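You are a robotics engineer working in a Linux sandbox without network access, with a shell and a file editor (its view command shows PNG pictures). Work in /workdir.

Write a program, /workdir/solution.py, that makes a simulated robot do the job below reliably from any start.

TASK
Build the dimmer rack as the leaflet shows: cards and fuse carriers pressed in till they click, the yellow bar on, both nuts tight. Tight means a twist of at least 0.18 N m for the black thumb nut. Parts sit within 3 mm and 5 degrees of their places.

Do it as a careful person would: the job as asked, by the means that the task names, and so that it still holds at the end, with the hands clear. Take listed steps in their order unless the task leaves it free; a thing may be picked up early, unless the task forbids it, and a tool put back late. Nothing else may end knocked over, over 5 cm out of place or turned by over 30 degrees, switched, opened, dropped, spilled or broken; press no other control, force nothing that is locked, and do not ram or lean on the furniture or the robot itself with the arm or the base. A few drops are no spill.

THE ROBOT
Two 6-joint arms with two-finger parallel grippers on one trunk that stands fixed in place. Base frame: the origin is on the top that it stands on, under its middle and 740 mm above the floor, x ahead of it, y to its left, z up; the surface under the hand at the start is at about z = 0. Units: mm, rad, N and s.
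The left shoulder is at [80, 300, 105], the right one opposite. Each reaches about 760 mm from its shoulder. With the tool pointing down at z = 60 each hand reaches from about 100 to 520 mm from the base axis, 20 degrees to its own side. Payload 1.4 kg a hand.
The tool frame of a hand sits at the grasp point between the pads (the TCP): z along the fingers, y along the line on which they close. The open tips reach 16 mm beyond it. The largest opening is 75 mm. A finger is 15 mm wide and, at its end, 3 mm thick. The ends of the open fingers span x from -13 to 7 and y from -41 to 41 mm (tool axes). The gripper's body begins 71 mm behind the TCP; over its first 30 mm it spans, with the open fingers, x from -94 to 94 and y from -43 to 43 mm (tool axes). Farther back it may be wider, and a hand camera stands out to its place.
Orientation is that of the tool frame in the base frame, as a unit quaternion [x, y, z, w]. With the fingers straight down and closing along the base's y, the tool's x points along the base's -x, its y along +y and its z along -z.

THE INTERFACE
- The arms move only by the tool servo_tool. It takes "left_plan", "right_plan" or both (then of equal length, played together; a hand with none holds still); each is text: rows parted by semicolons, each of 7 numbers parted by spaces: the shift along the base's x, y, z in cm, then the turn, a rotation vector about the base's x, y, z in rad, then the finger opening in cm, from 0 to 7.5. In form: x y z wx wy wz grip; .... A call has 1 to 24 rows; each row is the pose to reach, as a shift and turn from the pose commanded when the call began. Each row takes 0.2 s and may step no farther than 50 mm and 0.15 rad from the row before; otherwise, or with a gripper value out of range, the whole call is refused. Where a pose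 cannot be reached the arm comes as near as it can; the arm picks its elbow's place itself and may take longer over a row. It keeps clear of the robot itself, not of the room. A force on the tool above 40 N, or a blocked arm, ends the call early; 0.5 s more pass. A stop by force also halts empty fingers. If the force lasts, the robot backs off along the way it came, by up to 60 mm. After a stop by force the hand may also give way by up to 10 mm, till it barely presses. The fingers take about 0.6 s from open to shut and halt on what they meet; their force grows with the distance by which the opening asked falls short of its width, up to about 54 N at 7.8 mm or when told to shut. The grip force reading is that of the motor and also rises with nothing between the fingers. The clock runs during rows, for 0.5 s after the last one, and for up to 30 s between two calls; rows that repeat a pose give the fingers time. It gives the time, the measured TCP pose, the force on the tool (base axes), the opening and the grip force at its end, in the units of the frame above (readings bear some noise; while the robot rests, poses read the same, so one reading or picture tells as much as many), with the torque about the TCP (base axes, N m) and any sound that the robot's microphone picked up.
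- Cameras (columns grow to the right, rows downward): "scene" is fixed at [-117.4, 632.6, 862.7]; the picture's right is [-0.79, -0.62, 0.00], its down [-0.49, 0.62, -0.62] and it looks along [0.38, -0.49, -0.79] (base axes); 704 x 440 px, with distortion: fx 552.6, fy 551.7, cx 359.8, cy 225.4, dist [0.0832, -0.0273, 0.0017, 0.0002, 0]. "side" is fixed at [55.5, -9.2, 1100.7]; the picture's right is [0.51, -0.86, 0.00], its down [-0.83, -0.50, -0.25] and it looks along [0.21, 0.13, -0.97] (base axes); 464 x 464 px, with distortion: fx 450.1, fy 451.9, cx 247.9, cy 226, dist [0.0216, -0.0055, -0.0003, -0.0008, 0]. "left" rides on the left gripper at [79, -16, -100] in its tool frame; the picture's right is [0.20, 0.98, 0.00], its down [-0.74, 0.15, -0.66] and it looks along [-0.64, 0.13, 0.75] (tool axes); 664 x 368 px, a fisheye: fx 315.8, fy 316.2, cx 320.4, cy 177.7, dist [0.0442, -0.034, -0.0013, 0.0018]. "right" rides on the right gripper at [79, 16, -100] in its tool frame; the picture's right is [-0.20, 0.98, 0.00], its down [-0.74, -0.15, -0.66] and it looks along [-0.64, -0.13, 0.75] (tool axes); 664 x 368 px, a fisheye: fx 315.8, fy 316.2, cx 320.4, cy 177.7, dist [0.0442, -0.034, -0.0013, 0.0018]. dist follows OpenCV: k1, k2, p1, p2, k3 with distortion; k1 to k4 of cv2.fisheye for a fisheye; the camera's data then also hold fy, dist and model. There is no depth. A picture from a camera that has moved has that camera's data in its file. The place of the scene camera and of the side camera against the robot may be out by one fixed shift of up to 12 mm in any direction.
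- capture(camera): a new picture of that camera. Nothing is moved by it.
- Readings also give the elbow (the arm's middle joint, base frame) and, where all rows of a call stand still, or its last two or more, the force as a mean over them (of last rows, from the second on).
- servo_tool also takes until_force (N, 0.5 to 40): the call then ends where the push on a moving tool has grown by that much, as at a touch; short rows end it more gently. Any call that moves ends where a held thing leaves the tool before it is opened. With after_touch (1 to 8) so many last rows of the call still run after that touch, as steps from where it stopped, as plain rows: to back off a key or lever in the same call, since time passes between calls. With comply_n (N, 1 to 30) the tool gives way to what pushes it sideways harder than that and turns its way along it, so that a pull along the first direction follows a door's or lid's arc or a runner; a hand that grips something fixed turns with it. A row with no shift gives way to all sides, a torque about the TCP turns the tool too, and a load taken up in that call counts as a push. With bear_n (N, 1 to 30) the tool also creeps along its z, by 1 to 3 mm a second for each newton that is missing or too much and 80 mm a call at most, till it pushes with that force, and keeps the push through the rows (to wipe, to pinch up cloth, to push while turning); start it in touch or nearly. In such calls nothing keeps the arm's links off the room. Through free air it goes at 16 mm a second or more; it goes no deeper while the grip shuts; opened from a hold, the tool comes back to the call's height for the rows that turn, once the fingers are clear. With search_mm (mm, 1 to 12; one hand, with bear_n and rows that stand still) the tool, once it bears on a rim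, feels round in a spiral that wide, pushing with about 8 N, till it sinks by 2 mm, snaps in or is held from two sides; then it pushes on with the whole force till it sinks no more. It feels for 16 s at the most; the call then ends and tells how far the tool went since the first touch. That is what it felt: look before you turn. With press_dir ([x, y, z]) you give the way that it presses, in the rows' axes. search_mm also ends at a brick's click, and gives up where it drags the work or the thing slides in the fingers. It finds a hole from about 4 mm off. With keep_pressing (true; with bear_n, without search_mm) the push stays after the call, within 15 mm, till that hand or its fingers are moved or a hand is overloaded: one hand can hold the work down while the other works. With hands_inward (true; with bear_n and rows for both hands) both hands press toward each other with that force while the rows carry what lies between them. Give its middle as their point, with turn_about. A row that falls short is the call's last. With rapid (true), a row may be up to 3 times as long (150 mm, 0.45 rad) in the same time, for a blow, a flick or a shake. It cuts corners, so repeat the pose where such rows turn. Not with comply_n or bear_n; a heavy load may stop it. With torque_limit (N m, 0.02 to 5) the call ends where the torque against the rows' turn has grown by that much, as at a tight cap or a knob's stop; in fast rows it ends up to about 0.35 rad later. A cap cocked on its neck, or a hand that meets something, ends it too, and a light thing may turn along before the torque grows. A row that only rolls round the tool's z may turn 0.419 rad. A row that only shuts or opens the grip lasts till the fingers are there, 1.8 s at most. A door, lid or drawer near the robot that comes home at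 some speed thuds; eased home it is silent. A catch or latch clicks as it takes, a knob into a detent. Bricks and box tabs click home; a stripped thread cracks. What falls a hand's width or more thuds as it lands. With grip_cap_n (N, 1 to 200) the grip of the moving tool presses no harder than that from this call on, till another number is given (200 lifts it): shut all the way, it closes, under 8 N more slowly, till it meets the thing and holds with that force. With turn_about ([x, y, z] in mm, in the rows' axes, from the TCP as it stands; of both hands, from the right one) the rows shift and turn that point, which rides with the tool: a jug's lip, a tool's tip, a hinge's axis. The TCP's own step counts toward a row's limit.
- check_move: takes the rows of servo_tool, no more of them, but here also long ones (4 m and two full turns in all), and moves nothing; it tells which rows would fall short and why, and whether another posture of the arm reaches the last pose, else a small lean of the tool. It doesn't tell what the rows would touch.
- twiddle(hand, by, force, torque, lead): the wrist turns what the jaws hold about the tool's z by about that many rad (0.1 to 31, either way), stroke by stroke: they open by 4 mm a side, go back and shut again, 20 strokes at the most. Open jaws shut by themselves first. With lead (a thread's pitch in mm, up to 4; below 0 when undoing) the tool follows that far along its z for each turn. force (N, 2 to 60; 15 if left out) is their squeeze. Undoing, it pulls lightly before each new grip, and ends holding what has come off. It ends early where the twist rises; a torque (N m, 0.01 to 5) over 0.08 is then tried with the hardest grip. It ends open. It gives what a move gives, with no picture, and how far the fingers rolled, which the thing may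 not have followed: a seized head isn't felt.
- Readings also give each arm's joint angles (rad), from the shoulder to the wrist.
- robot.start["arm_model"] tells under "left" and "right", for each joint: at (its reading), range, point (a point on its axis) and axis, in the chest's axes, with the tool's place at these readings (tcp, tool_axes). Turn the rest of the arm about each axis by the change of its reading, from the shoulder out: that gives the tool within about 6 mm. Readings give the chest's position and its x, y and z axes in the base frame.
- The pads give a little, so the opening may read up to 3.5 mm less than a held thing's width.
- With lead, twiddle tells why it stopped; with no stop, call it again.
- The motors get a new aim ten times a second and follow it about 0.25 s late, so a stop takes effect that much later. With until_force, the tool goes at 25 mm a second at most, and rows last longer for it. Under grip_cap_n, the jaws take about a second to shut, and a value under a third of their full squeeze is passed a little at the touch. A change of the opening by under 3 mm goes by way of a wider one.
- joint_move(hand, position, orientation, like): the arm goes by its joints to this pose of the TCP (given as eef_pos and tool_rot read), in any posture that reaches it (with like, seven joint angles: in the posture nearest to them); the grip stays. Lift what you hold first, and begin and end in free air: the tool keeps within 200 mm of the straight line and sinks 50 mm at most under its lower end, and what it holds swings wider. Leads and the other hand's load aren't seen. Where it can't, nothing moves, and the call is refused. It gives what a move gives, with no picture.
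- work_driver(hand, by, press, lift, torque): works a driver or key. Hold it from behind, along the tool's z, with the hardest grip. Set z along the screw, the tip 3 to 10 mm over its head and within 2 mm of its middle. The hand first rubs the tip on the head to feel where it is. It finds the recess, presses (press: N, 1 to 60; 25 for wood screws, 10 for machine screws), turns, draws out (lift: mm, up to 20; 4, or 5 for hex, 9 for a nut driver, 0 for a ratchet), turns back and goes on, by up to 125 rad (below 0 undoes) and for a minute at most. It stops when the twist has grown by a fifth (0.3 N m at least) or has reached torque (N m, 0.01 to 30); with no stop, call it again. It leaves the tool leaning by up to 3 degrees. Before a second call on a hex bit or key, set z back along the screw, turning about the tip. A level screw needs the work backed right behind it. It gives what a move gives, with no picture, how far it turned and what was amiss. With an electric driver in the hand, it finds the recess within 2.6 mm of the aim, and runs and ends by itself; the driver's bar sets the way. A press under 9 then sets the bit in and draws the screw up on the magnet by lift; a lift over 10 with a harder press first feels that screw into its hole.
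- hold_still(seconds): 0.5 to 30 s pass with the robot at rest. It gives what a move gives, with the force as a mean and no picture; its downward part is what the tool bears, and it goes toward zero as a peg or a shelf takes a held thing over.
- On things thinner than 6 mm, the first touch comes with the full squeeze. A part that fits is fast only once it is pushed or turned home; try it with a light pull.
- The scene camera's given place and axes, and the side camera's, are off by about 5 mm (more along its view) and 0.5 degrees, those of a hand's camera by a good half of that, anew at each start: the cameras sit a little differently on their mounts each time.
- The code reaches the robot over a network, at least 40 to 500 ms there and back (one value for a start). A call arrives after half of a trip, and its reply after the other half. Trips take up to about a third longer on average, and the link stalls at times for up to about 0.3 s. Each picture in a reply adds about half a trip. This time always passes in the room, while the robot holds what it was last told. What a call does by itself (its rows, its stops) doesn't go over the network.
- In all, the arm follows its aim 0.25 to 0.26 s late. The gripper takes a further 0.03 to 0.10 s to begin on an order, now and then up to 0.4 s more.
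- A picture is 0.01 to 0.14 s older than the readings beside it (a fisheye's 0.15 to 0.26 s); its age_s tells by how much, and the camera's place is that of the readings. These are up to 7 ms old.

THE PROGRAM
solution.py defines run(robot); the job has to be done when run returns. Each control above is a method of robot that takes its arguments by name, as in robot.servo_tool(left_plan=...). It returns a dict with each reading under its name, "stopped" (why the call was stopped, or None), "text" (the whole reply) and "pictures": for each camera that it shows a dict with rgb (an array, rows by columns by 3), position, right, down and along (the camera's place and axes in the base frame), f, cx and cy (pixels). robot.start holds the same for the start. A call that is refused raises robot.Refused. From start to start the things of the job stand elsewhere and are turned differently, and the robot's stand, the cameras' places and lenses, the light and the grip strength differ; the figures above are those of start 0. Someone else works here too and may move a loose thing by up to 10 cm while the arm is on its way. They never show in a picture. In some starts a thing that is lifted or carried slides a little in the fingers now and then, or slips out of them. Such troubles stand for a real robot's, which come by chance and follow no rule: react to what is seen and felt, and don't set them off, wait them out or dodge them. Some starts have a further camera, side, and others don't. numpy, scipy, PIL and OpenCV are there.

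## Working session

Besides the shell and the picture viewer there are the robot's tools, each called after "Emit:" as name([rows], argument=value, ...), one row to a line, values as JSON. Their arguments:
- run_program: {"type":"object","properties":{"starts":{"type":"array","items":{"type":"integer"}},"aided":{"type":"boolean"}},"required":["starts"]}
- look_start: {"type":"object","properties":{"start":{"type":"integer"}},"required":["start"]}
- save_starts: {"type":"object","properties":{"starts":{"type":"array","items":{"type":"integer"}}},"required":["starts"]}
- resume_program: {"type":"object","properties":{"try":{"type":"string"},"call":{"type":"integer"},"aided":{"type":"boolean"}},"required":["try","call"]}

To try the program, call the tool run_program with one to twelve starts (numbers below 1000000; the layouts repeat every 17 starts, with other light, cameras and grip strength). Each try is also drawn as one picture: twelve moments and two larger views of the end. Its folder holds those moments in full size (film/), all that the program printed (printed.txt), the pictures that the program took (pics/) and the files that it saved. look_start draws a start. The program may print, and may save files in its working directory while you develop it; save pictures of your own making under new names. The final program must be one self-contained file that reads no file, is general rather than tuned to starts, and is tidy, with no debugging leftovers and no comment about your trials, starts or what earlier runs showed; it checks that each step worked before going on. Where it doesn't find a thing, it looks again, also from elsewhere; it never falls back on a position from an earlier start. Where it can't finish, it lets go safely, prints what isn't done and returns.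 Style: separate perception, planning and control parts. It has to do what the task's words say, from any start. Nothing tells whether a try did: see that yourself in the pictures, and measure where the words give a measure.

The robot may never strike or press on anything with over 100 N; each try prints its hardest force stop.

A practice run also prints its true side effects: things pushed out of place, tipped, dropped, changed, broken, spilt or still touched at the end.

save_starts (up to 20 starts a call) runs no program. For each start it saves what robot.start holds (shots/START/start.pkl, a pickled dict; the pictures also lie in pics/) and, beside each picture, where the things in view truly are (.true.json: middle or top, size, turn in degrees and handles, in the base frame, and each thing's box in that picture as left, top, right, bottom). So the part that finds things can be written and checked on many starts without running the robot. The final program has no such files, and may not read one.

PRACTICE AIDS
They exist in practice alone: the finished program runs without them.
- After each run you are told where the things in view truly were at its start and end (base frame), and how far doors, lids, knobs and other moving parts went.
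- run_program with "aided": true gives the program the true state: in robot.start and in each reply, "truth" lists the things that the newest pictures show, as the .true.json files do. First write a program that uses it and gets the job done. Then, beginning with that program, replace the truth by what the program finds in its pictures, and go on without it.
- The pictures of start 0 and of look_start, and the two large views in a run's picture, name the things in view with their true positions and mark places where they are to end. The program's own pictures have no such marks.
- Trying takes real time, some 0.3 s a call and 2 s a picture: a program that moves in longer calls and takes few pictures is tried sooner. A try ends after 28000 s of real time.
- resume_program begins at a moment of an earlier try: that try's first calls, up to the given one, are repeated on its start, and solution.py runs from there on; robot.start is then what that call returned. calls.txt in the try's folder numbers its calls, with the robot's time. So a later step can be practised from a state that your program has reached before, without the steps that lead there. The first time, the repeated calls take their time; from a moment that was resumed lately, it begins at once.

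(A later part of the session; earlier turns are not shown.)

```bash
cd /workdir; cat src/f_plan.py; echo; echo =========; sed -n 1,140p src/f_plan2.py
```

```text
# =====================================================================================
# Planning, part 1: clearance, paths and places to look from
# =====================================================================================

TRAVEL_MARGIN = 18.0
REST = np.array([0.0, -0.62, -0.3, 1.3, 0.0, 0.0])
JOINT_COST = np.array([1.0, 1.0, 0.8, 0.5, 0.5, 0.4])
LINK_BALLS = np.array([(0, 0.62, 42), (0, 0.8, 42), (0, 1.0, 50), (1, 0.2, 46), (1, 0.4, 42), (1, 0.6, 42), (1, 0.8, 42),
                       (1, 1.0, 48), (2, 0.5, 42), (2, 1.0, 38), (3, 1.0, 42)])


def ball_clearance(centres, radii, obstacles, within):
    """The least distance of each row of balls from the obstacles, at most the given bound."""
    best = np.full(len(centres), within, np.float32)
    for group in (radii < 6, radii >= 6):
        if group.any() and len(centres):
            points, size = np.float32(centres[:, group]), np.float32(radii[group])
            reach = within + size.max()
            low, high = points.min(axis=1) - reach, points.max(axis=1) + reach
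            for body, T in obstacles:
                middle = apply(T, body.middle)
                near = np.flatnonzero(np.linalg.norm(middle - np.clip(middle, low, high), axis=1) < body.radius)
                if len(near):
                    local = (points[near] - np.float32(T[:3, 3])) @ np.float32(T[:3, :3])
                    best[near] = np.minimum(best[near], (body.distance(local, reach) - size).min(axis=1))
    return best


def guard_clearance(hand, q, opening):
    """How far a hand is from where the robot halts it to guard the arms' feet, its upper arm and the stand."""
    starts, ends, _, tool = link_ends(hand, q)
    out = 0.35 * opening
    balls = np.array([(0, 11 + out, 4, 20), (0, -11 - out, 4, 20), (-10, 17 + out, -55, 31), (-10, -17 - out, -55, 31),
                      (-50, 0, -66, 70), (-44, 0, -130, 30), (*MOUNT[hand][:2, 3], -112, 25)])
    centres = np.concatenate([apply(tool, balls[:, :3]), ends[:, 1:3]], axis=1)
    rods = [(starts[:, :1], ends[:, :1], 36), (30 * EX, 400 * EZ - 153 * EX, 25)]
    for base in ARM_BASE.values():
        rods += [(base + (14, -86, -61), base + (14, 86, -61), 16), (base - 29 * EZ, base - 10 * EZ, 48)]
    room = np.inf
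    for a, b, radius in rods:
        share = np.clip(((centres - a) * (b - a)).sum(axis=-1) / ((b - a) ** 2).sum(axis=-1), 0, 1)
        room = np.minimum(room, np.linalg.norm(centres - a - share[..., None] * (b - a), axis=-1) - radius)
    return (room - np.r_[balls[:, 3], 58, 35]).min(axis=1)


def arm_clearance(model, q, balls, obstacles, within=30.0):
    """The least distance from the obstacles for an arm at some joint readings, with balls that ride on its tool
    (a fingertip first)."""
    starts, ends, _, tool = link_ends(model.hand, q + model.bend(q))
    link, share = LINK_BALLS[:, 0].astype(int), LINK_BALLS[:, 1:2]
    centres = np.concatenate([apply(tool, balls[:, :3]), starts[:, link] * (1 - share) + ends[:, link] * share], 1)
    room = ball_clearance(apply(model.base, centres), np.r_[balls[:, 3], LINK_BALLS[:, 2]], obstacles, within)
    return np.minimum(room, 3 * (guard_clearance(model.hand, q, 2 * balls[0, 1]) - 3))


def joint_line(a, b, step=0.035):
    return np.linspace(a, b, int(np.linalg.norm((b - a) * JOINT_COST) / step) + 2)


def plan_path(model, start, goal, balls, obstacles, rng):
    """Joint readings along a way that keeps clear; near its ends it may be as tight as they are."""
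    ends = np.array([start, goal])
    end_room, end_tools = arm_clearance(model, ends, balls, obstacles), model.tool(ends)

    def is_free(a, b):
        line = joint_line(a, b)
        away = [np.add(*np.multiply(gap_between(model.tool(line), T), [[1], [80]])) for T in end_tools]
        needed = np.minimum(TRAVEL_MARGIN, np.min([room - 1.5 + 0.12 * d for room, d in zip(end_room, away)], 0))
        return (arm_clearance(model, line, balls, obstacles, TRAVEL_MARGIN + 1) >= needed).all()

    def stations(count):
        """Free joint readings, some between the ends and drawn back, some just above either end."""
        share = np.clip(rng.uniform(-0.4, 1.4, (count, 1)), 0, 1)
        between = start + share * (goal - start) + rng.uniform(0.1, 1.2, (count, 1)) * (
            rng.normal(0, 0.25, (count, 6)) / JOINT_COST + (0, -0.4, -0.15, 0, 0, 0))
        lifts = rng.uniform(15, 110, (count // 4, 1, 1)) * (EZ + rng.normal(0, 0.4, (count // 4, 2, 3)))
        above = model.joints(moved(end_tools, lifts).reshape(-1, 4, 4))[0]
        q = np.clip(np.r_[between, above], JOINT_LOW + 0.08, JOINT_HIGH - 0.08)
        return q[(model.joints(model.tool(q))[1] > 0.02) & (arm_clearance(model, q, balls, obstacles) > TRAVEL_MARGIN)]

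    nodes, known = ends, {}
    for count in (0, 60, 120, 200, 300):
        nodes = np.r_[nodes, stations(count)] if count else nodes
        for _ in range(100):
            lengths = np.linalg.norm((nodes[:, None] - nodes) * JOINT_COST, axis=2) + 0.1
            for (i, j), free in known.items():
                lengths[i, j] = lengths[j, i] = lengths[i, j] * free
            total, before = dijkstra(lengths, indices=1, return_predecessors=True)
            if not np.isfinite(total[0]):
                break
            route = [0]
            while route[-1] != 1:
                route.append(before[route[-1]])
            for i, j in zip(route, route[1:]):
                if (i, j) not in known:
                    known[i, j] = is_free(nodes[i], nodes[j])
                if not known[i, j]:
                    break
            else:
                return nodes[route]
    return None


class Sight:
    """Points that are to be seen, and how well the views so far pin each of them down."""

    def __init__(self, points, distance, normals=None):
        self.points, self.distance, self.normals = np.asarray(points, float), distance, normals
        self.information = np.tile(np.eye(3) / 4, (len(self.points), 1, 1))

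    def quality(self, cameras, lens, free_cells):
        """How well each camera would show each point if nothing but its own fingers were in the way."""
        seen = apply(inv(cameras), self.points)
        pixels, span = lens.project(seen), np.linalg.norm(seen, axis=-1)
        column, row = np.moveaxis(np.clip(pixels // 2, 0, np.array(free_cells.shape[::-1]) - 1).astype(int), -1, 0)
        rays = (self.points - cameras[:, None, :3, 3]) / span[..., None]
        facing = np.clip(-1.5 * (rays * (EZ if self.normals is None else self.normals)).sum(axis=-1), 0, 1)
        return free_cells[row, column] * facing * np.minimum(self.distance / span, 1.15) ** 2, rays, span

    def unhidden(self, camera, rays, span, things):
        return cast(things, camera[:3, 3], rays)[0] > span - 3

    def gain(self, quality, rays):
        doubt = np.linalg.inv(self.information)
        across = np.trace(doubt, axis1=1, axis2=2) - np.einsum("...pi,pij,...pj->...p", rays, doubt, rays)
        return np.log1p(quality * across).mean(axis=-1)

    def note(self, camera, lens, free_cells, things):
        quality, rays, span = (a[0] for a in self.quality(camera[None], lens, free_cells))
        quality = quality * self.unhidden(camera, rays, span, things)
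        self.information += quality[:, None, None] * (np.eye(3) - rays[:, :, None] * rays[:, None])


def plan_views(model, now, sight, lens, free_cells, balls, obstacles, things, rng):
    """Joint readings from which the camera adds most to the sight, the best first, with their gains."""
    count = 5000
    doubt = np.trace(np.linalg.inv(sight.information), axis1=1, axis2=2)
    aims = sight.points[rng.choice(len(doubt), count, p=doubt / doubt.sum())]
    rays = unit(rng.normal(0, 1, (count, 3)) * (1, 1, 0.5) - 1.1 * EZ)
    clear = lens.cell_rays[(free_cells > 0.9) & (lens.cell_rays[..., 2] > 0.85)]
    turns = frame(rays, rng.normal(0, 1, (count, 3))) @ np.swapaxes(frame(rng.choice(clear, count), EY), 1, 2)
    cameras = pose(turns, aims - rays * sight.distance * rng.uniform(0.85, 1.5, (count, 1)))
    q, margin = model.joints(cameras @ inv(model.mount))
    usable = np.flatnonzero((margin > 0.07) & (abs(q[:, 0]) < 1.7) & (rays[:, 2] < -0.1))[:500]
    q, cameras = q[usable], cameras[usable]
    if not len(q):
        return []
    free = np.flatnonzero(arm_clearance(model, q, balls, obstacles, TRAVEL_MARGIN + 1) > TRAVEL_MARGIN)
    q, cameras = q[free], cameras[free]
    quality, rays, span = sight.quality(cameras, lens, free_cells)
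    handy = 1 / (1 + 0.08 * np.linalg.norm((q - now) * JOINT_COST, axis=1))
    ranked = []
    for k in np.argsort(-sight.gain(quality, rays) * handy)[:20]:
        gain = sight.gain(quality[k] * sight.unhidden(cameras[k], rays[k], span[k], things), rays[k])
        ranked.append((gain * handy[k], q[k]))
    return sorted(ranked, key=lambda pair: -pair[0])

=========


# =====================================================================================
# Planning, part 2: grips, and ways to change the grip on the way to a part's place
# =====================================================================================

BACK_OFF, FINGER_PLAY, LIFT, NUT_WIDTH, STROKE_STEP = 45.0, 16.0, 40.0, 26.0, 0.1
HANDOVER_COST, LAY_COST, DEAD_END = 1.5, 2.0, 10.0

# The room that a hand takes at a part: how far it rises with it, and how far it opens and draws back without it.
Leeway = collections.namedtuple("Leeway", "rise play back")
ROOMY, CRAMPED = Leeway(LIFT, FINGER_PLAY, BACK_OFF), Leeway(22.0, 11.0, 26.0)


def fan(low, high, step=10):
    return np.radians(np.arange(low, high + 1, step))


def backed(distances):
    return pose(p=np.multiply.outer(distances, -EZ))


WAY_IN = backed((-3, 0, 8, 16, 30))


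def grip_sites(kind):
    """Where the fingers may close: middle, line of closing, width, way in, angles off that way,
    how far the tips pass the middle, cost, and whether the part can be fitted in this grip."""
    if kind == "fuse carrier":
        return [((0, 0, 31), EY, 16.0, -EZ, fan(0, 180, 7.5), (2, 4.5, 7), 0.0, True),
                ((0, 0, 12), EY, 7.0, -EZ, fan(60, 180, 15), (3, 5), 0.8, False)]
    if kind == "nut":
        return [((0, 0, 10), EY, NUT_WIDTH, -EZ, fan(0, 15, 7.5), (4, 6), 0.0, True),
                ((0, 0, 10), EY, NUT_WIDTH, -EZ, fan(30, 180, 15), (3, 5.5), 0.2, False)]
    if kind == "bar":
        return ([((0, y, 5), EX, 14.0, -EZ, fan(-50, 50), (0, 2.5), abs(y) / 40, True) for y in (-30, -15, 0, 15, 30)]
                + [((0, y, 5), EZ, 10.0, EX, fan(-180, 150, 30), (3,), 1.0, False) for y in (-30, 30)])
    sites = [(HANDLE + x * EX, EY, 2 * HANDLE_HALF[1], -EZ, fan(-90, 90), (2, 4, 6, 9), abs(x) / 40, True)
             for x in (-8, 0, 8)]
    sites.append((HANDLE, EX, 2 * HANDLE_HALF[0], -EZ, fan(-90, 90), (3, 6, 9), 0.6, True))
    sites.append((HANDLE + 7 * EZ, EX, 2 * HANDLE_HALF[0], -EZ, np.r_[fan(-130, -90), fan(90, 130)], (3, 6), 1.0, False))
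    for side in (1, -1):
        sites += [((x, 7 * side, 79), EZ, 2.0, -side * EY, fan(-45, 45, 15), (1, 3.5), 0.6, False)
                  for x in (-42, -26, 45)]
        sites += [((43 * side, 0, z), EY, 2.0, -side * EX, fan(-60, 60, 15), (4, 10), 0.7, False)
                  for z in (20, 40, 60)]
    return sites + [((x, 0, 15), EY, 2.0, EZ, fan(-45, 45, 15), (5,), 0.9, False) for x in (24, 40)]


class Grips:
    """Grips on a kind of part: the tool's pose in the part's axes, width, cost, and fitness for the last step."""

    def __init__(self, kind, T, width, cost, fits):
        self.kind, self.T, self.width, self.cost, self.fits = kind, T, width, cost, fits
        turns = {"bar": 2, "fuse carrier": 24, "nut": 24}.get(kind, 1)
        self.symmetry = spin(EZ, np.arange(turns) * 2 * math.pi / turns)

    @classmethod
    def of(cls, kind):
        """All grips in which the gripper can come in without touching the part."""
        rows = []
        for middle, line, width, way, angles, depths, cost, fits in grip_sites(kind):
            for angle in angles:
                z = rot(line * angle) @ way
                rows += [(pose(frame(z, side * line), middle + (depth - REACH) * z), width,
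                          cost + 0.06 * (max(depths) - depth), fits and abs(angle) < 1.2)
                         for depth in depths for side in (1, -1)]
        grips = cls(kind, *(np.array(column) for column in zip(*rows)))
        grips.cost += 0.8 * ~grips.clear(2.5, pose(p=[(4, 0, 3), (-4, 0, 3), (0, 0, 5)]))
        return grips.some(grips.clear(2.5, pose(p=[(0, 0, 3), (2, 0, 1), (-2, 0, 1)])) & grips.clear(FINGER_PLAY, WAY_IN))

    def some(self, which):
        return Grips(self.kind, self.T[which], self.width[which], self.cost[which], self.fits[which])

    def clear(self, play, offsets):
        """In which grips the fingers miss the part when they are so much wider than it and at some offsets."""
        free = np.ones(len(self.T), bool)
        for width in np.unique(self.width):
            balls, tools = gripper_balls(None, width + play), self.T[self.width == width] @ offsets[:, None]
            room = SHAPES[self.kind].distance(apply(tools, balls[:, :3])) - balls[:, 3]
            free[self.width == width] = room.min(axis=(0, 2)) > 0.5
        return free

    def askew(self, angle):
        """These grips with the fingers coming in askew, so that the part lines up with them only as they close."""
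        turn = shift(z=PAD_Z) @ spin(EX, angle) @ shift(z=-PAD_Z - 6 * abs(angle))
        grips = Grips(self.kind, self.T @ turn, self.width, self.cost + 4 * abs(angle), self.fits)
        grips.cost[~grips.clear(CRAMPED.play, WAY_IN) | ((self.width + 10) * abs(angle) > 11.5)] = np.inf
        return grips

    def shunning(self, bad):
        """These grips, at a higher cost for those that are like one of the given ones."""
        cost = self.cost
        for T in bad:
            distance, angle = gap_between(self.symmetry[:, None] @ self.T, T)
            cost = cost + 1.5 * (distance / 15 + angle / 0.4 < 1).any(axis=0)
        return Grips(self.kind, self.T, self.width, cost, self.fits)

    def plus(self, T, width, fits):
        """These grips and, last, one that a hand has now."""
        return Grips(self.kind, np.r_[self.T, [T]], np.r_[self.width, width], np.r_[self.cost, 0], np.r_[self.fits, fits])


GRIPS = {kind: Grips.of(kind) for kind in SHAPES}
OUTLINES = {kind: np.r_[skins[0].points[::2], SHAPES[kind].edge[::3]] for kind, skins in SKINS.items()}


def load_balls(kind, hold):
    return np.c_[apply(hold, OUTLINES[kind]), np.zeros(len(OUTLINES[kind]))]


def strain(margin):
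    """The cost of working near a joint's end."""
    return np.where(margin > 0.025, 1.5 * np.exp(-np.maximum(margin, 0) / 0.12), np.inf)


def squeeze(room):
    """The cost of working near an obstacle."""
    return np.where(room > 0.8, 2.0 * np.exp(-np.maximum(room, 0) / 3.0), np.inf)


class Choices:
    """The grips that an arm can have on a part at some poses, coming in along the fingers or from above with it.
    For each, the cheapest first: number of the grip and of the pose, the tool's pose, and the cost."""

    def __init__(self, model, grips, poses, costs, obstacles, place_costs=0.0, leeway=ROOMY):
        usable, (rise, play, back) = np.flatnonzero(np.isfinite(costs)), leeway
        tools = poses[:, None, None] @ grips.symmetry[:: 1 if len(poses) == 1 else 3][:, None] @ grips.T[usable]
        place, _, grip = (index.ravel() for index in np.indices(tools.shape[:3]))
        tools, grip = tools.reshape(-1, 4, 4), usable[grip]
        balls = gripper_balls(None, 10.0)[::5]
        aloft = (tools[:, 2, :3] @ balls[:, :3].T + tools[:, 2, 3:] - balls[:, 3]).min(axis=1) > 0
        tools, grip, place = tools[aloft], grip[aloft], place[aloft]
        ways = np.concatenate([tools @ backed(np.linspace(0, back, 4))[:, None],
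                               [moved(tools, rise * share * EZ) for share in (0, 0.12, 0.5, 1)]])
        cost = (costs[grip] + np.broadcast_to(place_costs, len(poses))[place]
                + strain(model.joints(ways[[0, 3, -1]])[1].min(axis=0)))
        order = np.lexsort((cost, place))
        rank = np.arange(len(order)) - np.searchsorted(place[order], place[order])
        order = order[(rank < 1200 / len(poses)) & np.isfinite(cost[order])]
```

```bash
cd /workdir; sed -n 141,300p src/f_plan2.py; echo ==========; cat src/g_control.py
```

```text
        for width in np.unique(grips.width[grip[order]]):
            some = order[grips.width[grip[order]] == width]
            room = np.full(len(some), 15.0)
            for way, gap, extra in zip(ways, width + np.repeat([play, -1.0], 4), (0, 0, back / 25, back / 12, 0, 0, 0, 2)):
                live, balls = room > 0.8, gripper_balls(model.hand, gap)
                room[live] = np.minimum(room[live], arm_clearance(
                    model, model.joints(way[some[live]])[0], balls, obstacles, 15.0) - extra)
            cost[some] += squeeze(room)
        order = order[np.isfinite(cost[order])]
        order = order[np.argsort(cost[order])]
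        self.grip, self.tool, self.cost = grip[order], tools[order], cost[order]
        self.by_grip, self.by_place = np.full(len(costs), np.inf), np.full(len(poses), np.inf)
        np.minimum.at(self.by_grip, self.grip, self.cost)
        np.minimum.at(self.by_place, place[order], self.cost)

    def tool_for(self, grip):
        return self.tool[np.argmax(self.grip == grip)]


def cheapest(costs, count):
    """The numbers of a spread of the lowest costs."""
    order = np.argsort(costs)[:min(np.isfinite(costs).sum(), 5 * count)]
    return order[np.unique((np.linspace(0, 1, count) ** 1.5 * (len(order) - 1)).astype(int))] if len(order) else order


# How far back and how much wider than the part the taker's fingers are, then the giver's.
HANDOVER_STAGES = ([(0, -1.0, 0, -1.0)] + [(back, FINGER_PLAY, 0, -1.0) for back in (0, 20, BACK_OFF)]
                   + [(0, -1.0, back, FINGER_PLAY) for back in (0, 20, BACK_OFF)])


def crossing_grips(grips, taker, give_costs, take_costs):
    """Pairs of grips that two hands can have at once: cost, both grips, and the taker's pose from the giver's."""
    symmetry, pairs = grips.symmetry[::3] if grips.kind in ROUND else grips.symmetry, []
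    for give in cheapest(give_costs, 30):
        takes = cheapest(take_costs, 24)
        relative = (inv(grips.T[give]) @ symmetry[:, None] @ grips.T[takes]).reshape(-1, 4, 4)
        takes, room = np.tile(takes, len(symmetry)), np.full(len(relative), 25.0)
        for width in np.unique(grips.width[takes]):
            for back, play, away, given in HANDOVER_STAGES:
                some, balls = (grips.width[takes] == width) & (room > 3), gripper_balls(taker, width + play)
                things = gripper_things(backed(away), grips.width[give] + given) + [(CAMERA_ARM, backed(away))]
                room[some] = np.minimum(room[some], ball_clearance(
                    apply(relative[some] @ backed(back), balls[:, :3]), balls[:, 3], things, 25.0))
        costs = give_costs[give] + take_costs[takes] + squeeze(room / 4)
        pairs += [(cost, give, take, X) for cost, take, X in zip(costs, takes, relative) if np.isfinite(cost)]
    return sorted(pairs, key=lambda pair: pair[0])


def find_handover(models, giver, grips, give_costs, take_costs, obstacles, rng):
    """Where one hand passes a part to the other: cost, both grips and both tool poses. None if nowhere."""
    taker, options = other_hand(giver), []
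    tools = models[giver].tool(rng.uniform(JOINT_LOW + 0.25, JOINT_HIGH - 0.25, (25000, 6)) * (0.7, 1, 1, 1, 0.85, 1))
    middle = (models[giver].base[:3, 3] + models[taker].base[:3, 3]) / 2 + (290, 0, 255)
    tools = tools[(abs(tools[:, :3, 3] - middle) < (120, 190, 75)).all(axis=1)]
    ends = backed((0, BACK_OFF))[:, None]
    own = strain(models[giver].joints(tools @ ends)[1].min(axis=0))
    for cost, give, take, X in crossing_grips(grips, taker, give_costs, take_costs)[:120]:
        total = cost + own + strain(models[taker].joints(tools @ X @ ends)[1].min(axis=0))
        options += [(total[k], give, take, tools[k], tools[k] @ X) for k in np.argsort(total)[:5]
                    if np.isfinite(total[k])]
    for option in sorted(options, key=lambda option: option[0])[:150]:
        _, give, take, give_tool, take_tool = option
        give_q, take_q = (models[hand].joints(T @ ends[:, 0])[0] for hand, T in ((giver, give_tool), (taker, take_tool)))
        balls = np.r_[gripper_balls(giver, 20.0), load_balls(grips.kind, inv(grips.T[give]))]
        links = models[giver].things(give_q[0], 0.0)[4:]
        if (arm_clearance(models[giver], give_q, balls, obstacles + models[taker].things(take_q[0], 0.0)[4:]).min() > 25
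                and arm_clearance(models[taker], take_q, gripper_balls(taker, 40.0), obstacles + links).min() > 25):
            return option
    return None


RESTING_TURNS = {"power card": (89,), "control card": (81.4,), "triac card": (87,),
                 "fuse carrier": (90,), "nut": (0,), "bar": (0,)}


def resting_poses(kind, obstacles, rng):
    """Poses in which a part can be laid down, with room around it and wholly on the board or on the mat."""
    body, count = SHAPES[kind], 1500
    turns = axis_turn(2, rng.uniform(0, 2 * math.pi, count)) @ axis_turn(
        0, np.radians(rng.choice(RESTING_TURNS[kind], count)))
    poses = pose(turns, rng.uniform((-260, -480, 0), (130, 480, 0), (count, 3))) @ shift(*-body.middle)
    points = apply(poses, OUTLINES[kind][::3]) * (1, 1, 0)
    level = np.ptp(np.c_[above_floor(points * (1.05, 1.02, 0)), above_floor(points * (0.95, 0.98, 0))], axis=1) == 0
    roomy = ball_clearance(points + 22 * EZ, np.zeros(points.shape[1]), obstacles, 14.0) > 12
    return moved(poses, -above_floor(apply(poses, body.corners)).min(axis=1)[:, None] * EZ)[level & roomy][:120]


class Route:
    """How a part gets on: the hand and grip that it starts with, and what that hand does with it next
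    ("fit", "lay" or "pass") at which tool pose. For a pass, the other hand's grip and tool pose."""

    def __init__(self, cost, hand, grips, grip, action, tool, take=None, take_tool=None):
        self.cost, self.hand, self.grips, self.grip = cost, hand, grips, grip
        self.action, self.tool, self.take, self.take_tool = action, tool, take, take_tool


def plan_route(models, grips, starts, place, obstacles, rng, aside):
    """The cheapest route from grips that the hands can start with (their costs) to a part's place, or only aside
    to where it can be taken up later. None if there is no route."""
    def direct(action, ends, extra):
        totals = {hand: starts[hand] + ends[hand].by_grip + extra for hand in HANDS}
        return [Route(total.min(), hand, grips, total.argmin(), action, ends[hand].tool_for(total.argmin()))
                for hand, total in totals.items() if np.isfinite(total.min())]

    def passed(ends, extra):
        found = {hand: find_handover(models, hand, grips, starts[hand], ends[other_hand(hand)].by_grip, obstacles, rng)
                 for hand in HANDS if np.isfinite(starts[hand].min() + ends[other_hand(hand)].by_grip.min())}
        return [Route(f[0] + extra, hand, grips, f[1], "pass", f[3], f[2], f[4]) for hand, f in found.items() if f]

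    def good(bound):
        return any(route.cost < bound for route in routes)

    if not any(np.isfinite(costs.min()) for costs in starts.values()):
        return None
    fit_costs = np.where(grips.fits, grips.cost + 1.2 * np.arccos(-grips.T[:, 2, 2].clip(-1, 1)) ** 4, np.inf)
    fits = {hand: Choices(models[hand], grips, place.T[None], fit_costs, obstacles, 0.0, place.leeway) for hand in HANDS}
    routes = [] if aside else direct("fit", fits, 0.0)
    if not aside and not good(HANDOVER_COST + 1.2):
        routes += passed(fits, HANDOVER_COST)
    stations = [] if good(LAY_COST + 2.5) else resting_poses(grips.kind, obstacles, rng)
    if len(stations):
        worth = np.full(len(stations), DEAD_END)
        for hand in HANDS:
            onward = np.minimum(fits[hand].by_grip, grips.cost + HANDOVER_COST + fits[other_hand(hand)].by_grip.min() + 1)
            worth = np.minimum(worth, Choices(models[hand], grips, stations, onward, obstacles).by_place)
        for costs in ({h: np.where(np.isfinite(starts[h]), 0, np.inf) for h in HANDS}, dict.fromkeys(HANDS, grips.cost)):
            lays = {hand: Choices(models[hand], grips, stations, costs[hand], obstacles, worth) for hand in HANDS}
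            routes += direct("lay", lays, LAY_COST)
            if good(DEAD_END):
                break
        else:
            routes += passed(lays, LAY_COST + HANDOVER_COST)
    return min(routes, key=lambda route: route.cost, default=None)


def plan_strokes(models, place, obstacles):
    """The longest turn, clockwise from above, that a hand can give a nut on its stud:
    the hand and its tool's poses along that turn, for the nut screwed home."""
    turns, heights, options = spin(EZ, -np.arange(0, 3 * math.pi, STROKE_STEP)), (0.0, place.rest + 6), []
    for hand, model in models.items():
        for lean in fan(-15, 15, 3.75):
            z = rot(lean * EY) @ -EZ
            tools = place.T @ turns @ pose(frame(z, EY), 10 * EZ + (4.5 - REACH) * z)
            q, margin = model.joints(np.array([moved(tools, height * EZ) for height in heights]))
            free = margin.min(axis=0) > 0.05
            free[free] = arm_clearance(model, q[0, free], gripper_balls(hand, NUT_WIDTH + FINGER_PLAY), obstacles) > 2
            runs = ndimage.label(free)[0]
            for run in range(1, runs.max() + 1):
                rows = np.flatnonzero(runs == run)
                rows = rows[max(len(rows) - 32, 0) // 2:][:32]
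                worth = len(rows) - 6 * abs(lean) - 2 * strain(margin[:, rows]).mean()
                options.append((worth, hand, tools[rows]))
    if not options or max(option[0] for option in options) < 5:
        raise Trouble("no hand can turn %s" % place.name)
    return max(options, key=lambda option: option[0])[1:]
==========


# =====================================================================================
# Control: rows for the arms, in true poses
# =====================================================================================

ROW_MM, ROW_RAD, ROWS_A_CALL, EMPTY_GAP = 44.0, 0.13, 24, 0.6
STIFFNESS = np.array([80.0, 80.0, 80.0, 10.0, 10.0, 10.0])
STICTION = np.radians([0.25, 0.4, 0.45, -0.45, 0.45, 0.45])


class Trouble(Exception):
    """A step has not worked. If things may not be as they are thought to be, it tells around which point."""

    def __init__(self, text, near=None):
        super().__init__(text)
        self.near = near


class Arm:
    """One arm: its last readings, what it was told last, and what it holds."""

    def __init__(self, robot, hand, model, arms):
        self.robot, self.hand, self.model, self.arms = robot, hand, model, arms
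        self.opening, self.offsets, self.clicks = FULL_OPENING, [np.zeros(3)], 0
        self.load = self.hold = self.held_by = None
        self.take(robot.start)
        self.aim = self.read

    def take(self, reply):
        R = Rotation.from_quat(reply[self.hand + "_tool_rot"]).as_matrix()
        self.raw, self.gap = pose(R, reply[self.hand + "_eef_pos"]), reply[self.hand + "_finger_gap"]
        self.force = np.array(reply.get(self.hand + "_mean force", reply[self.hand + "_force"]))
        self.torque = np.array(reply[self.hand + "_ft_torque"])

    @property
    def read(self):
        return moved(self.raw, -np.mean(self.offsets[-4:], axis=0))

    @property
    def q(self):
        return inverse(self.hand, self.read)[0]

    @property
    def tool(self):
        return self.model.tool(self.q)

    @property
    def aimed_q(self):
        return inverse(self.hand, self.aim)[0]

    @property
    def aimed_tool(self):
        return self.model.tool(self.aimed_q)

    def picture(self):
        """Takes a picture; the camera's place in it is a finer reading of the hand than the usual one."""
        picture = self.robot.capture(camera=self.hand)["pictures"][self.hand]
        axes = Rotation.from_matrix(np.array([picture[key] for key in ("right", "down", "along")]).T).as_matrix()
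        read = pose(axes, picture["position"]) @ inv(MOUNT[self.hand])
        offset = self.raw[:3, 3] - read[:3, 3]
        if np.linalg.norm(offset) < 4:
            self.offsets.append(offset)
        self.raw = moved(read, np.mean(self.offsets[-4:], axis=0))
        return picture

    def send(self, rows, **options):
        """Plays rows of joint readings. Gives the reason why the arm was stopped, or None."""
        for first in range(0, len(rows), ROWS_A_CALL):
            poses = forward(self.hand, np.array(rows[first:first + ROWS_A_CALL]))
            numbers = np.c_[(poses[:, :3, 3] - self.aim[:3, 3]) / 10, rotvec(poses[:, :3, :3] @ self.aim[:3, :3].T),
                            np.full(len(poses), self.opening / 10)]
            plan = ";".join(" ".join("%.4f" % value for value in row) for row in numbers)
            reply = self.robot.servo_tool(**{self.hand + "_plan": plan}, **options)
            for arm in self.arms.values():
                arm.take(reply)
            self.clicks += any(sound in str(reply.get("heard")) for sound in ("snap", "click"))
            self.aim = self.read if reply["stopped"] else poses[-1]
            if self.load and self.gap < EMPTY_GAP:
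                part, self.load = self.load, None
                part.T = self.tool @ self.hold
                raise Trouble("the %s has slipped out" % part.kind, self.tool[:3, 3])
            if reply["stopped"]:
                return reply["stopped"]
        return None

    def follow(self, path, pace=1.0, rest=1, **options):
        """Goes through joint readings, easing in and out; pace is a share of the highest usual speed."""
        path = np.concatenate([joint_line(a, b, 0.01) for a, b in zip(np.r_[[self.aimed_q], path], path)])
        poses = forward(self.hand, path)
        distance, angle = gap_between(poses[:-1], poses[1:])
        way = np.r_[0, np.cumsum(np.maximum(distance / ROW_MM, angle / ROW_RAD) / pace + 1e-9)]
        count = int(way[-1]) + 2
        steps = np.minimum(np.minimum(np.arange(count), np.arange(count)[::-1]) + 1, 2.0)
        marks = np.r_[np.cumsum(steps) / steps.sum(), np.ones(rest)] * way[-1]
        return self.send(np.stack([np.interp(marks, way, q) for q in path.T], 1), **options)

    def joints(self, poses):
        q, margin = self.model.joints(poses)
        if np.min(margin) < -0.02:
            raise Trouble("the %s hand can't reach that far" % self.hand)
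        return np.clip(q, JOINT_LOW + 0.004, JOINT_HIGH - 0.004)

    def line(self, T, speed=100.0, **options):
        """Takes the tool straight to a true pose, at so many mm a second."""
        return self.follow(self.joints(blend(self.aimed_tool, T, np.linspace(0, 1, 9)[1:])),
                           0.2 * speed / ROW_MM, **options)

    def settle(self, T, tolerance=1.0, tries=3):
        """Makes up for the joints' friction till the tool rests at a true pose, or touches something."""
        for _ in range(tries):
            distance, angle = gap_between(self.tool, T)
            log('         settle', self.tool[:3, 3] - T[:3, 3])  # DEV
            if distance < tolerance and angle < 0.012 * tolerance or np.linalg.norm(self.force) > 3.5:
                break
            self.aim = self.read
            self.line(T, 40.0)

    def centre(self, T):
        """Goes to a true pose nearby and shakes the joints' friction off, so that they rest where they are told to."""
        q, start = self.joints(T), self.aimed_q
        steps = int(np.abs(q - start).max() / 0.02) + 1
        rows = np.r_[np.linspace(start, q, steps + 1)[1:], q + np.outer(1.7 * (-0.8) ** np.arange(8), STICTION), [q]]
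        self.send(np.clip(rows, JOINT_LOW + 0.004, JOINT_HIGH - 0.004))
        log('         centre', self.tool[:3, 3] - T[:3, 3], np.degrees(rotvec(self.tool[:3, :3] @ T[:3, :3].T)))  # DEV
        if np.linalg.norm(self.force) < 3.5:
            self.aim = blend(self.aim, self.read, 0.7)

    def stir(self, tool, depth, radius, rock):
        """Sinks to some depth below a true pose in small circles, rocking about the upright by so much a mm."""
        rows = np.arange(ROWS_A_CALL)
        height = np.interp(rows, [0, 3, 12, 23], [3, 0, -0.7 * depth, -depth])
        reach = np.interp(rows, [0, 3, 16, 19, 23], [1.5, 2, radius, radius, 0.5])
        turns = axis_turn(2, rock * reach * np.sin(0.65 * rows + 1))
        shifts = np.c_[reach * np.cos(rows * math.pi / 3), reach * np.sin(rows * math.pi / 3), height]
        return self.send(self.joints(pose(turns @ tool[:3, :3], tool[:3, 3] + shifts)))

    def push(self, force):
        """Bears straight down on what the fingertips touch, by straining each joint just as much as that takes."""
        points, axes, tool = arm_chain(self.hand, self.q)
        pivots = np.r_[[ARM_BASE[self.hand]], points, points[3:]]
        give = (np.cross(apply(tool, PAD_Z * EZ) - pivots, -force / 1000 * EZ) * axes).sum(axis=1) / STIFFNESS
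        q = np.clip(self.q + give, JOINT_LOW + 0.004, JOINT_HIGH - 0.004)
        return self.follow([q], 0.2, rest=3)

    def grip(self, opening, **options):
        self.opening = float(np.clip(opening, 0, FULL_OPENING))
        return self.send([self.aimed_q] * 2, **options)
```

```bash
cd /workdir; cat src/h_job.py src/i_handle.py
```

```text
# =====================================================================================
# The job, part 1: getting about and looking
# =====================================================================================


def slab(top):
    return [(Body([box((-330, 420), (-700, 700), (-10, top), ANY, traced=False)]), ORIGIN)]


def bench_points(x, y, step):
    points = np.array([(a, b, 15.0) for a in np.arange(*x, step) for b in np.arange(*y, step)])
    return points[FIXTURE.distance(points + 25 * EZ) > 5]


class Looker:
    """Moves the arms through free air and keeps the scene up to date."""

    def __init__(self, robot):
        self.scene = Scene(robot)
        self.arms, self.rng = self.scene.arms, self.scene.rng

    def balls(self, arm):
        balls = gripper_balls(arm.hand, round(max(arm.gap, arm.opening)))
        return np.r_[balls, load_balls(arm.load.kind, arm.hold)] if arm.load else balls

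    def travel(self, arm, goal, opening=None):
        """Takes an arm to joint readings; the other one makes way if it has to and can."""
        other, arm.opening = self.arms[other_hand(arm.hand)], arm.opening if opening is None else opening
        obstacles = self.scene.obstacles(arm.hand)
        if not other.load and arm_clearance(arm.model, joint_line(arm.aimed_q, goal), self.balls(arm),
                                            other.model.things(other.q, other.gap), 50.0)[-1] < 45:
            self.park(other)
            obstacles = self.scene.obstacles(arm.hand)
        path = plan_path(arm.model, arm.aimed_q, goal, self.balls(arm), obstacles, self.rng)
        if path is None:
            raise Trouble("there is no free way for the %s arm" % arm.hand)
        if arm.follow(path, 0.7 if arm.load else 1.0, rest=2):
            raise Trouble("the %s arm was stopped on its way" % arm.hand, arm.tool[:3, 3])

    def travel_to(self, arm, tool, opening=None):
        self.travel(arm, arm.model.joints(tool)[0], opening)

    def park(self, arm):
        if np.abs(arm.aimed_q - REST).max() > 0.1:
            path = plan_path(arm.model, arm.aimed_q, REST, self.balls(arm), self.scene.obstacles(arm.hand), self.rng)
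            if path is None or arm.follow(path):
                raise Trouble("the %s arm can't draw back" % arm.hand)

    def free_arms(self):
        return [arm for arm in self.arms.values() if not arm.load]

    def view_options(self, arm, sight):
        scene = self.scene
        obstacles = scene.obstacles(arm.hand)
        return plan_views(arm.model, arm.q, sight, scene.lens[arm.hand], scene.free_cells(arm.hand, FULL_OPENING),
                          gripper_balls(arm.hand, FULL_OPENING), obstacles,
                          [t for t in obstacles if not any(t is u for u in scene.unseen)], self.rng)

    def note(self, sight, view):
        sight.note(view.camera, view.lens, self.scene.free_cells(view.hand, view.stances[view.hand][1]),
                   self.scene.things() + view.robot_parts[3:])

    def gather(self, sight, count, arms, take=None):
        """Takes so many views of a sight, each from where it adds most."""
        views = []
        for _ in range(count):
            options = sorted(((gain, arm.hand, q) for arm in arms for gain, q in self.view_options(arm, sight)[:3]),
                             key=lambda option: -option[0])
            for _, hand, q in options[:3]:
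                try:
                    self.travel(self.arms[hand], q, FULL_OPENING)
                except Trouble:
                    continue
                views.append((take or self.scene.look)(hand))
                self.note(sight, views[-1])
                break
        return views

    def survey(self):
        """Finds the fixture from high up, then the parts from nearer by."""
        scene, views = self.scene, []
        for arm in self.arms.values():
            arm.follow([REST])
        scene.unseen = slab(175) + [(Body([box((170, 900), (-700, 700), (0, 300), ANY, traced=False),
                                          box((-900, 900), (-900, -470), (0, 900), ANY, traced=False)]), ORIGIN)]
        for _ in range(3):
            for arm, side in zip(self.arms.values(), (1, -1)):
                sight = Sight(bench_points((-170, 171), (-250, 451), 40.0) * (1, side, 1), 380.0)
                views += self.gather(sight, 3, [arm], scene.snap)
                self.park(arm)
            if scene.calibrate(views):
                break
        else:
            raise Trouble("the kitting board isn't to be seen")
        scene.unseen = slab(125) + [(LEAFLET, shift(265, y)) for y in (-110, 90)]
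        sight = Sight(bench_points((-300, 201), (-540, 521), 30.0), 300.0)
        for view in views:
            self.note(sight, view)
        for arm in self.arms.values():
            views += self.gather(sight, 6, [arm])
            self.park(arm)
            sight_fingers([view for view in views if view.hand == arm.hand], arm.model)
            arm.model.refit()
        scene.find_missing(views)
        scene.unseen = []

    def search(self, kind, near=None):
        """Looks for missing parts till one of a kind is found: near a place first, then all over the bench."""
        scene, arms = self.scene, self.free_arms()
        scene.unseen, wanted = slab(125), scene.missing()[kind]
        boxes = [(BENCH_LOW, BENCH_HIGH, 8)] * 2
        if near is not None:
            boxes.insert(0, (near - (150, 150, 400), near + (150, 150, 400), 4))
        try:
            for low, high, count in boxes:
                low, high = np.maximum(low, BENCH_LOW), np.minimum(high, BENCH_HIGH)
                sight = Sight(bench_points((low[0], high[0]), (low[1], high[1]), 30.0), 280.0)
                scene.find_missing(self.gather(sight, count, arms), low, high)
                if scene.missing()[kind] < wanted:
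                    return
        finally:
            scene.unseen = []
        raise Trouble("a %s is nowhere to be seen" % kind)

    def look_round(self, parts, count):
        """Views of some parts from several sides."""
        scene = self.scene
        skins = [apply(scene.pose_of(part), SKINS[part.kind][0].points) for part in parts]
        scene.unseen = slab(125)
        views = self.gather(Sight(np.concatenate([skin[::len(skin) // 20 + 1] for skin in skins]), 240.0),
                            count, self.free_arms())
        scene.unseen = []
        return views

    def review(self, point):
        """Looks at the parts around a point again, and searches for those that are gone."""
        scene = self.scene
        parts = [part for part in scene.parts if not part.place
                 and np.linalg.norm((scene.middle_of(part) - point)[:2]) < 140]
        views = self.look_round(parts, 3) if parts else []
        gone = [part for part in parts if not scene.locate(part, views, 3.0, 0.1) and not scene.holder(part)]
        scene.parts = [part for part in scene.parts if part not in gone]
        for part in gone:
            if scene.missing()[part.kind]:
                self.search(part.kind, scene.middle_of(part))

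    def watch(self, arm, place):
        """Takes a view with the free hand of what the working hand's camera sees least well:
        the lower end of the held part and the fixture around its place."""
        scene, helper = self.scene, self.arms[other_hand(arm.hand)]
        skin, T = SKINS[arm.load.kind][0], scene.pose_of(arm.load)
        low = np.flatnonzero((skin.points[:, 2] < 40) & (abs(skin.normals[:, 2]) < 0.5))[::3]
        away = np.linalg.norm(FIXTURE.edge - apply(place.T, place.rim * EZ), axis=1)
        around = self.rng.choice(np.argsort(away)[:400], len(low) // 2 + 1)
        sight = Sight(np.r_[apply(T, skin.points[low]), FIXTURE.edge[around]], 200.0,
                      np.r_[skin.normals[low] @ T[:3, :3].T, unit(FIXTURE.sides[around].sum(axis=1))])
        sight.note(arm.tool @ arm.model.mount, scene.lens[arm.hand], scene.free_cells(arm.hand, arm.gap), [])
        scene.unseen = [(body, moved(B, -drop * EZ)) for body, B in arm.model.things(arm.q, arm.gap)
                        for drop in (place.leeway.rise / 2, place.leeway.rise)]
        views = self.gather(sight, 1, [helper])
        if not views:
            self.park(helper)
        scene.unseen = []
        return [view for view in views if view.sighting]


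# =====================================================================================
# The job, part 2: handling the parts
# =====================================================================================


def squared(hold, grip):
    """A part's pose in the hand once the pads have centred and aligned it."""
    line, middle = hold[:3, :3] @ grip[:3, 1], apply(hold, apply(grip, PAD_Z * EZ))
    return shift(*middle * (1, 0, 1)) @ pose(rot(np.cross(line, EY))) @ shift(*-middle) @ hold


def lift_for(part):
    """How far a part has to be lifted to be free."""
    x, y, z = min(apply(part.T, part.body.corners), key=lambda corner: corner[2])
    return RACK_TOP + 8 - z if abs(x - SLOT_X) < 52 and abs(y) < 80 and z < RACK_TOP - 10 else LIFT


def gap_suits(gap, width):
    return max(width - 4.5, EMPTY_GAP) < gap < width + 2.5


class Handler(Looker):
    """Picks parts up, passes them from hand to hand and lays them down."""

    def route_for(self, part, place, aside=False):
        scene, arm, grips = self.scene, self.scene.holder(part), GRIPS[part.kind].shunning(part.bad_grips)
        obstacles = scene.things([part])
        if arm:
            grips = grips.plus(inv(arm.hold), *arm.held_by)
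            starts = {hand: np.r_[np.full(len(grips.T) - 1, np.inf), 0 if hand == arm.hand else np.inf] for hand in HANDS}
        else:
            picks = {hand: Choices(scene.models[hand], grips, part.T[None], grips.cost, obstacles, rise=lift_for(part))
                     for hand in HANDS}
            starts = {hand: picks[hand].by_grip for hand in HANDS}
        route = plan_route(scene.models, grips, starts, place, obstacles, self.rng, aside)
        if route:
            route.part, route.place = part, place
            route.pick = None if arm else picks[route.hand].tool_for(route.grip)
        return route

    def approach(self, arm, part, tool, width):
        """Brings the open fingers round a part that lies about or that the other hand holds."""
        scene, planned = self.scene, self.scene.middle_of(part)
        G = inv(scene.pose_of(part)) @ tool
        self.travel_to(arm, tool @ backed(BACK_OFF), width + FINGER_PLAY)
        view = scene.look(arm.hand)
        if not scene.locate(part, [view], 1.0, 0.02) or np.linalg.norm(scene.middle_of(part) - planned) > 6:
            raise Trouble("the %s isn't where it was" % part.kind, planned)
        for other in [] if scene.holder(part) else scene.strays(view, planned):
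            if other is not part and not scene.locate(other, [view], 3.0, 0.1):
                raise Trouble("the %s isn't where it was" % other.kind, scene.middle_of(other))
        tool = scene.pose_of(part) @ G
        arm.line(tool @ backed(REACH + 6), 80.0, until_force=12)
        arm.settle(tool @ backed(REACH + 6), 1.5)
        met = arm.line(tool, 25.0, until_force=12)
        if not met:
            arm.settle(tool, 1.0)
        return not met

    def take(self, arm, part, tool, grips, grip):
        scene, width, giver = self.scene, grips.width[grip], self.scene.holder(part)
        G = inv(scene.pose_of(part)) @ tool
        arrived = self.approach(arm, part, tool, width)
        hold = squared(inv(arm.tool) @ scene.pose_of(part), G)
        if arrived:
            arm.grip(0.0)
        log('      gripped', part.kind, 'width', width, 'gap', arm.gap, 'off', six(inv(scene.pose_of(part) @ G) @ arm.tool) * [1, 1, 1, 57, 57, 57])  # DEV
        if not arrived or not gap_suits(arm.gap, width):
            part.bad_grips.append(G)
            arm.grip(max(width + FINGER_PLAY, arm.gap + 8 * arrived))
            arm.line(arm.tool @ backed(BACK_OFF), 60.0)
            raise Trouble("the fingers didn't get the %s" % part.kind, scene.middle_of(part))
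        if giver:
            giver.load = None
        arm.load, arm.hold, arm.held_by = part, hold, (width, grips.fits[grip])
        if giver:
            self.draw_back(giver, FINGER_PLAY, BACK_OFF)
        else:
            arm.line(moved(arm.aimed_tool, lift_for(part) * EZ), 50.0)
        self.check_hold(arm)

    def check_hold(self, arm, views=None, slide=1.5, twist=0.05):
        """Measures how the part sits between the pads."""
        part = arm.load
        if not gap_suits(arm.gap, arm.held_by[0]):
            arm.held_by = (round(arm.gap), False)
        part.information = hold_information(arm.hold, slide, twist)
        if not (self.scene.locate(part, views or [self.scene.look(arm.hand)], 0.2, 0.003)
                or self.scene.locate(part, self.look_round([part], 2), slide, twist)):
            raise Trouble("the %s doesn't sit in the hand as it did" % part.kind, self.scene.middle_of(part))

    def draw_back(self, arm, play, back):
        arm.grip(arm.held_by[0] + play)
        arm.line(arm.aimed_tool @ backed(back), 60.0)

    def let_go(self, arm, play, back):
        part = arm.load
        part.T, arm.load = self.scene.pose_of(part), None
        self.draw_back(arm, play, back)

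    def carry(self, arm, tool, look=lambda: None):
        """Takes a held part to where it is with the tool at a pose, and makes sure that it hasn't slid far."""
        hold = arm.hold
        self.travel_to(arm, tool)
        self.check_hold(arm, look(), 3.0, 0.1)
        distance, angle = gap_between(inv(hold), inv(arm.hold))
        if distance > 5 or angle > 0.12:
            raise Trouble("the %s has slid in the fingers" % arm.load.kind)

    def pass_over(self, route):
        giver, taker = self.arms[route.hand], self.arms[other_hand(route.hand)]
        G = route.grips.T[route.grip] @ inv(route.tool) @ route.take_tool
        self.carry(giver, route.tool)
        self.take(taker, route.part, self.scene.pose_of(route.part) @ G, route.grips, route.take)

    def lay(self, route):
        arm, part = self.arms[route.hand], route.part
        T = route.tool @ arm.hold
        self.carry(arm, moved(route.tool, LIFT * EZ))
        arm.line(moved(T, 6 * EZ) @ inv(arm.hold), 60.0, until_force=8)
        arm.settle(moved(T, 6 * EZ) @ inv(arm.hold), 1.5)
        arm.line(moved(T, -0.5 * EZ) @ inv(arm.hold), 15.0, until_force=8)
        self.let_go(arm, FINGER_PLAY, BACK_OFF)
        part.set_aside = True
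        if not self.scene.locate(part, [self.scene.look(arm.hand)], 2.0, 0.05):
            raise Trouble("the %s hasn't stayed where it was laid" % part.kind, self.scene.middle_of(part))
```

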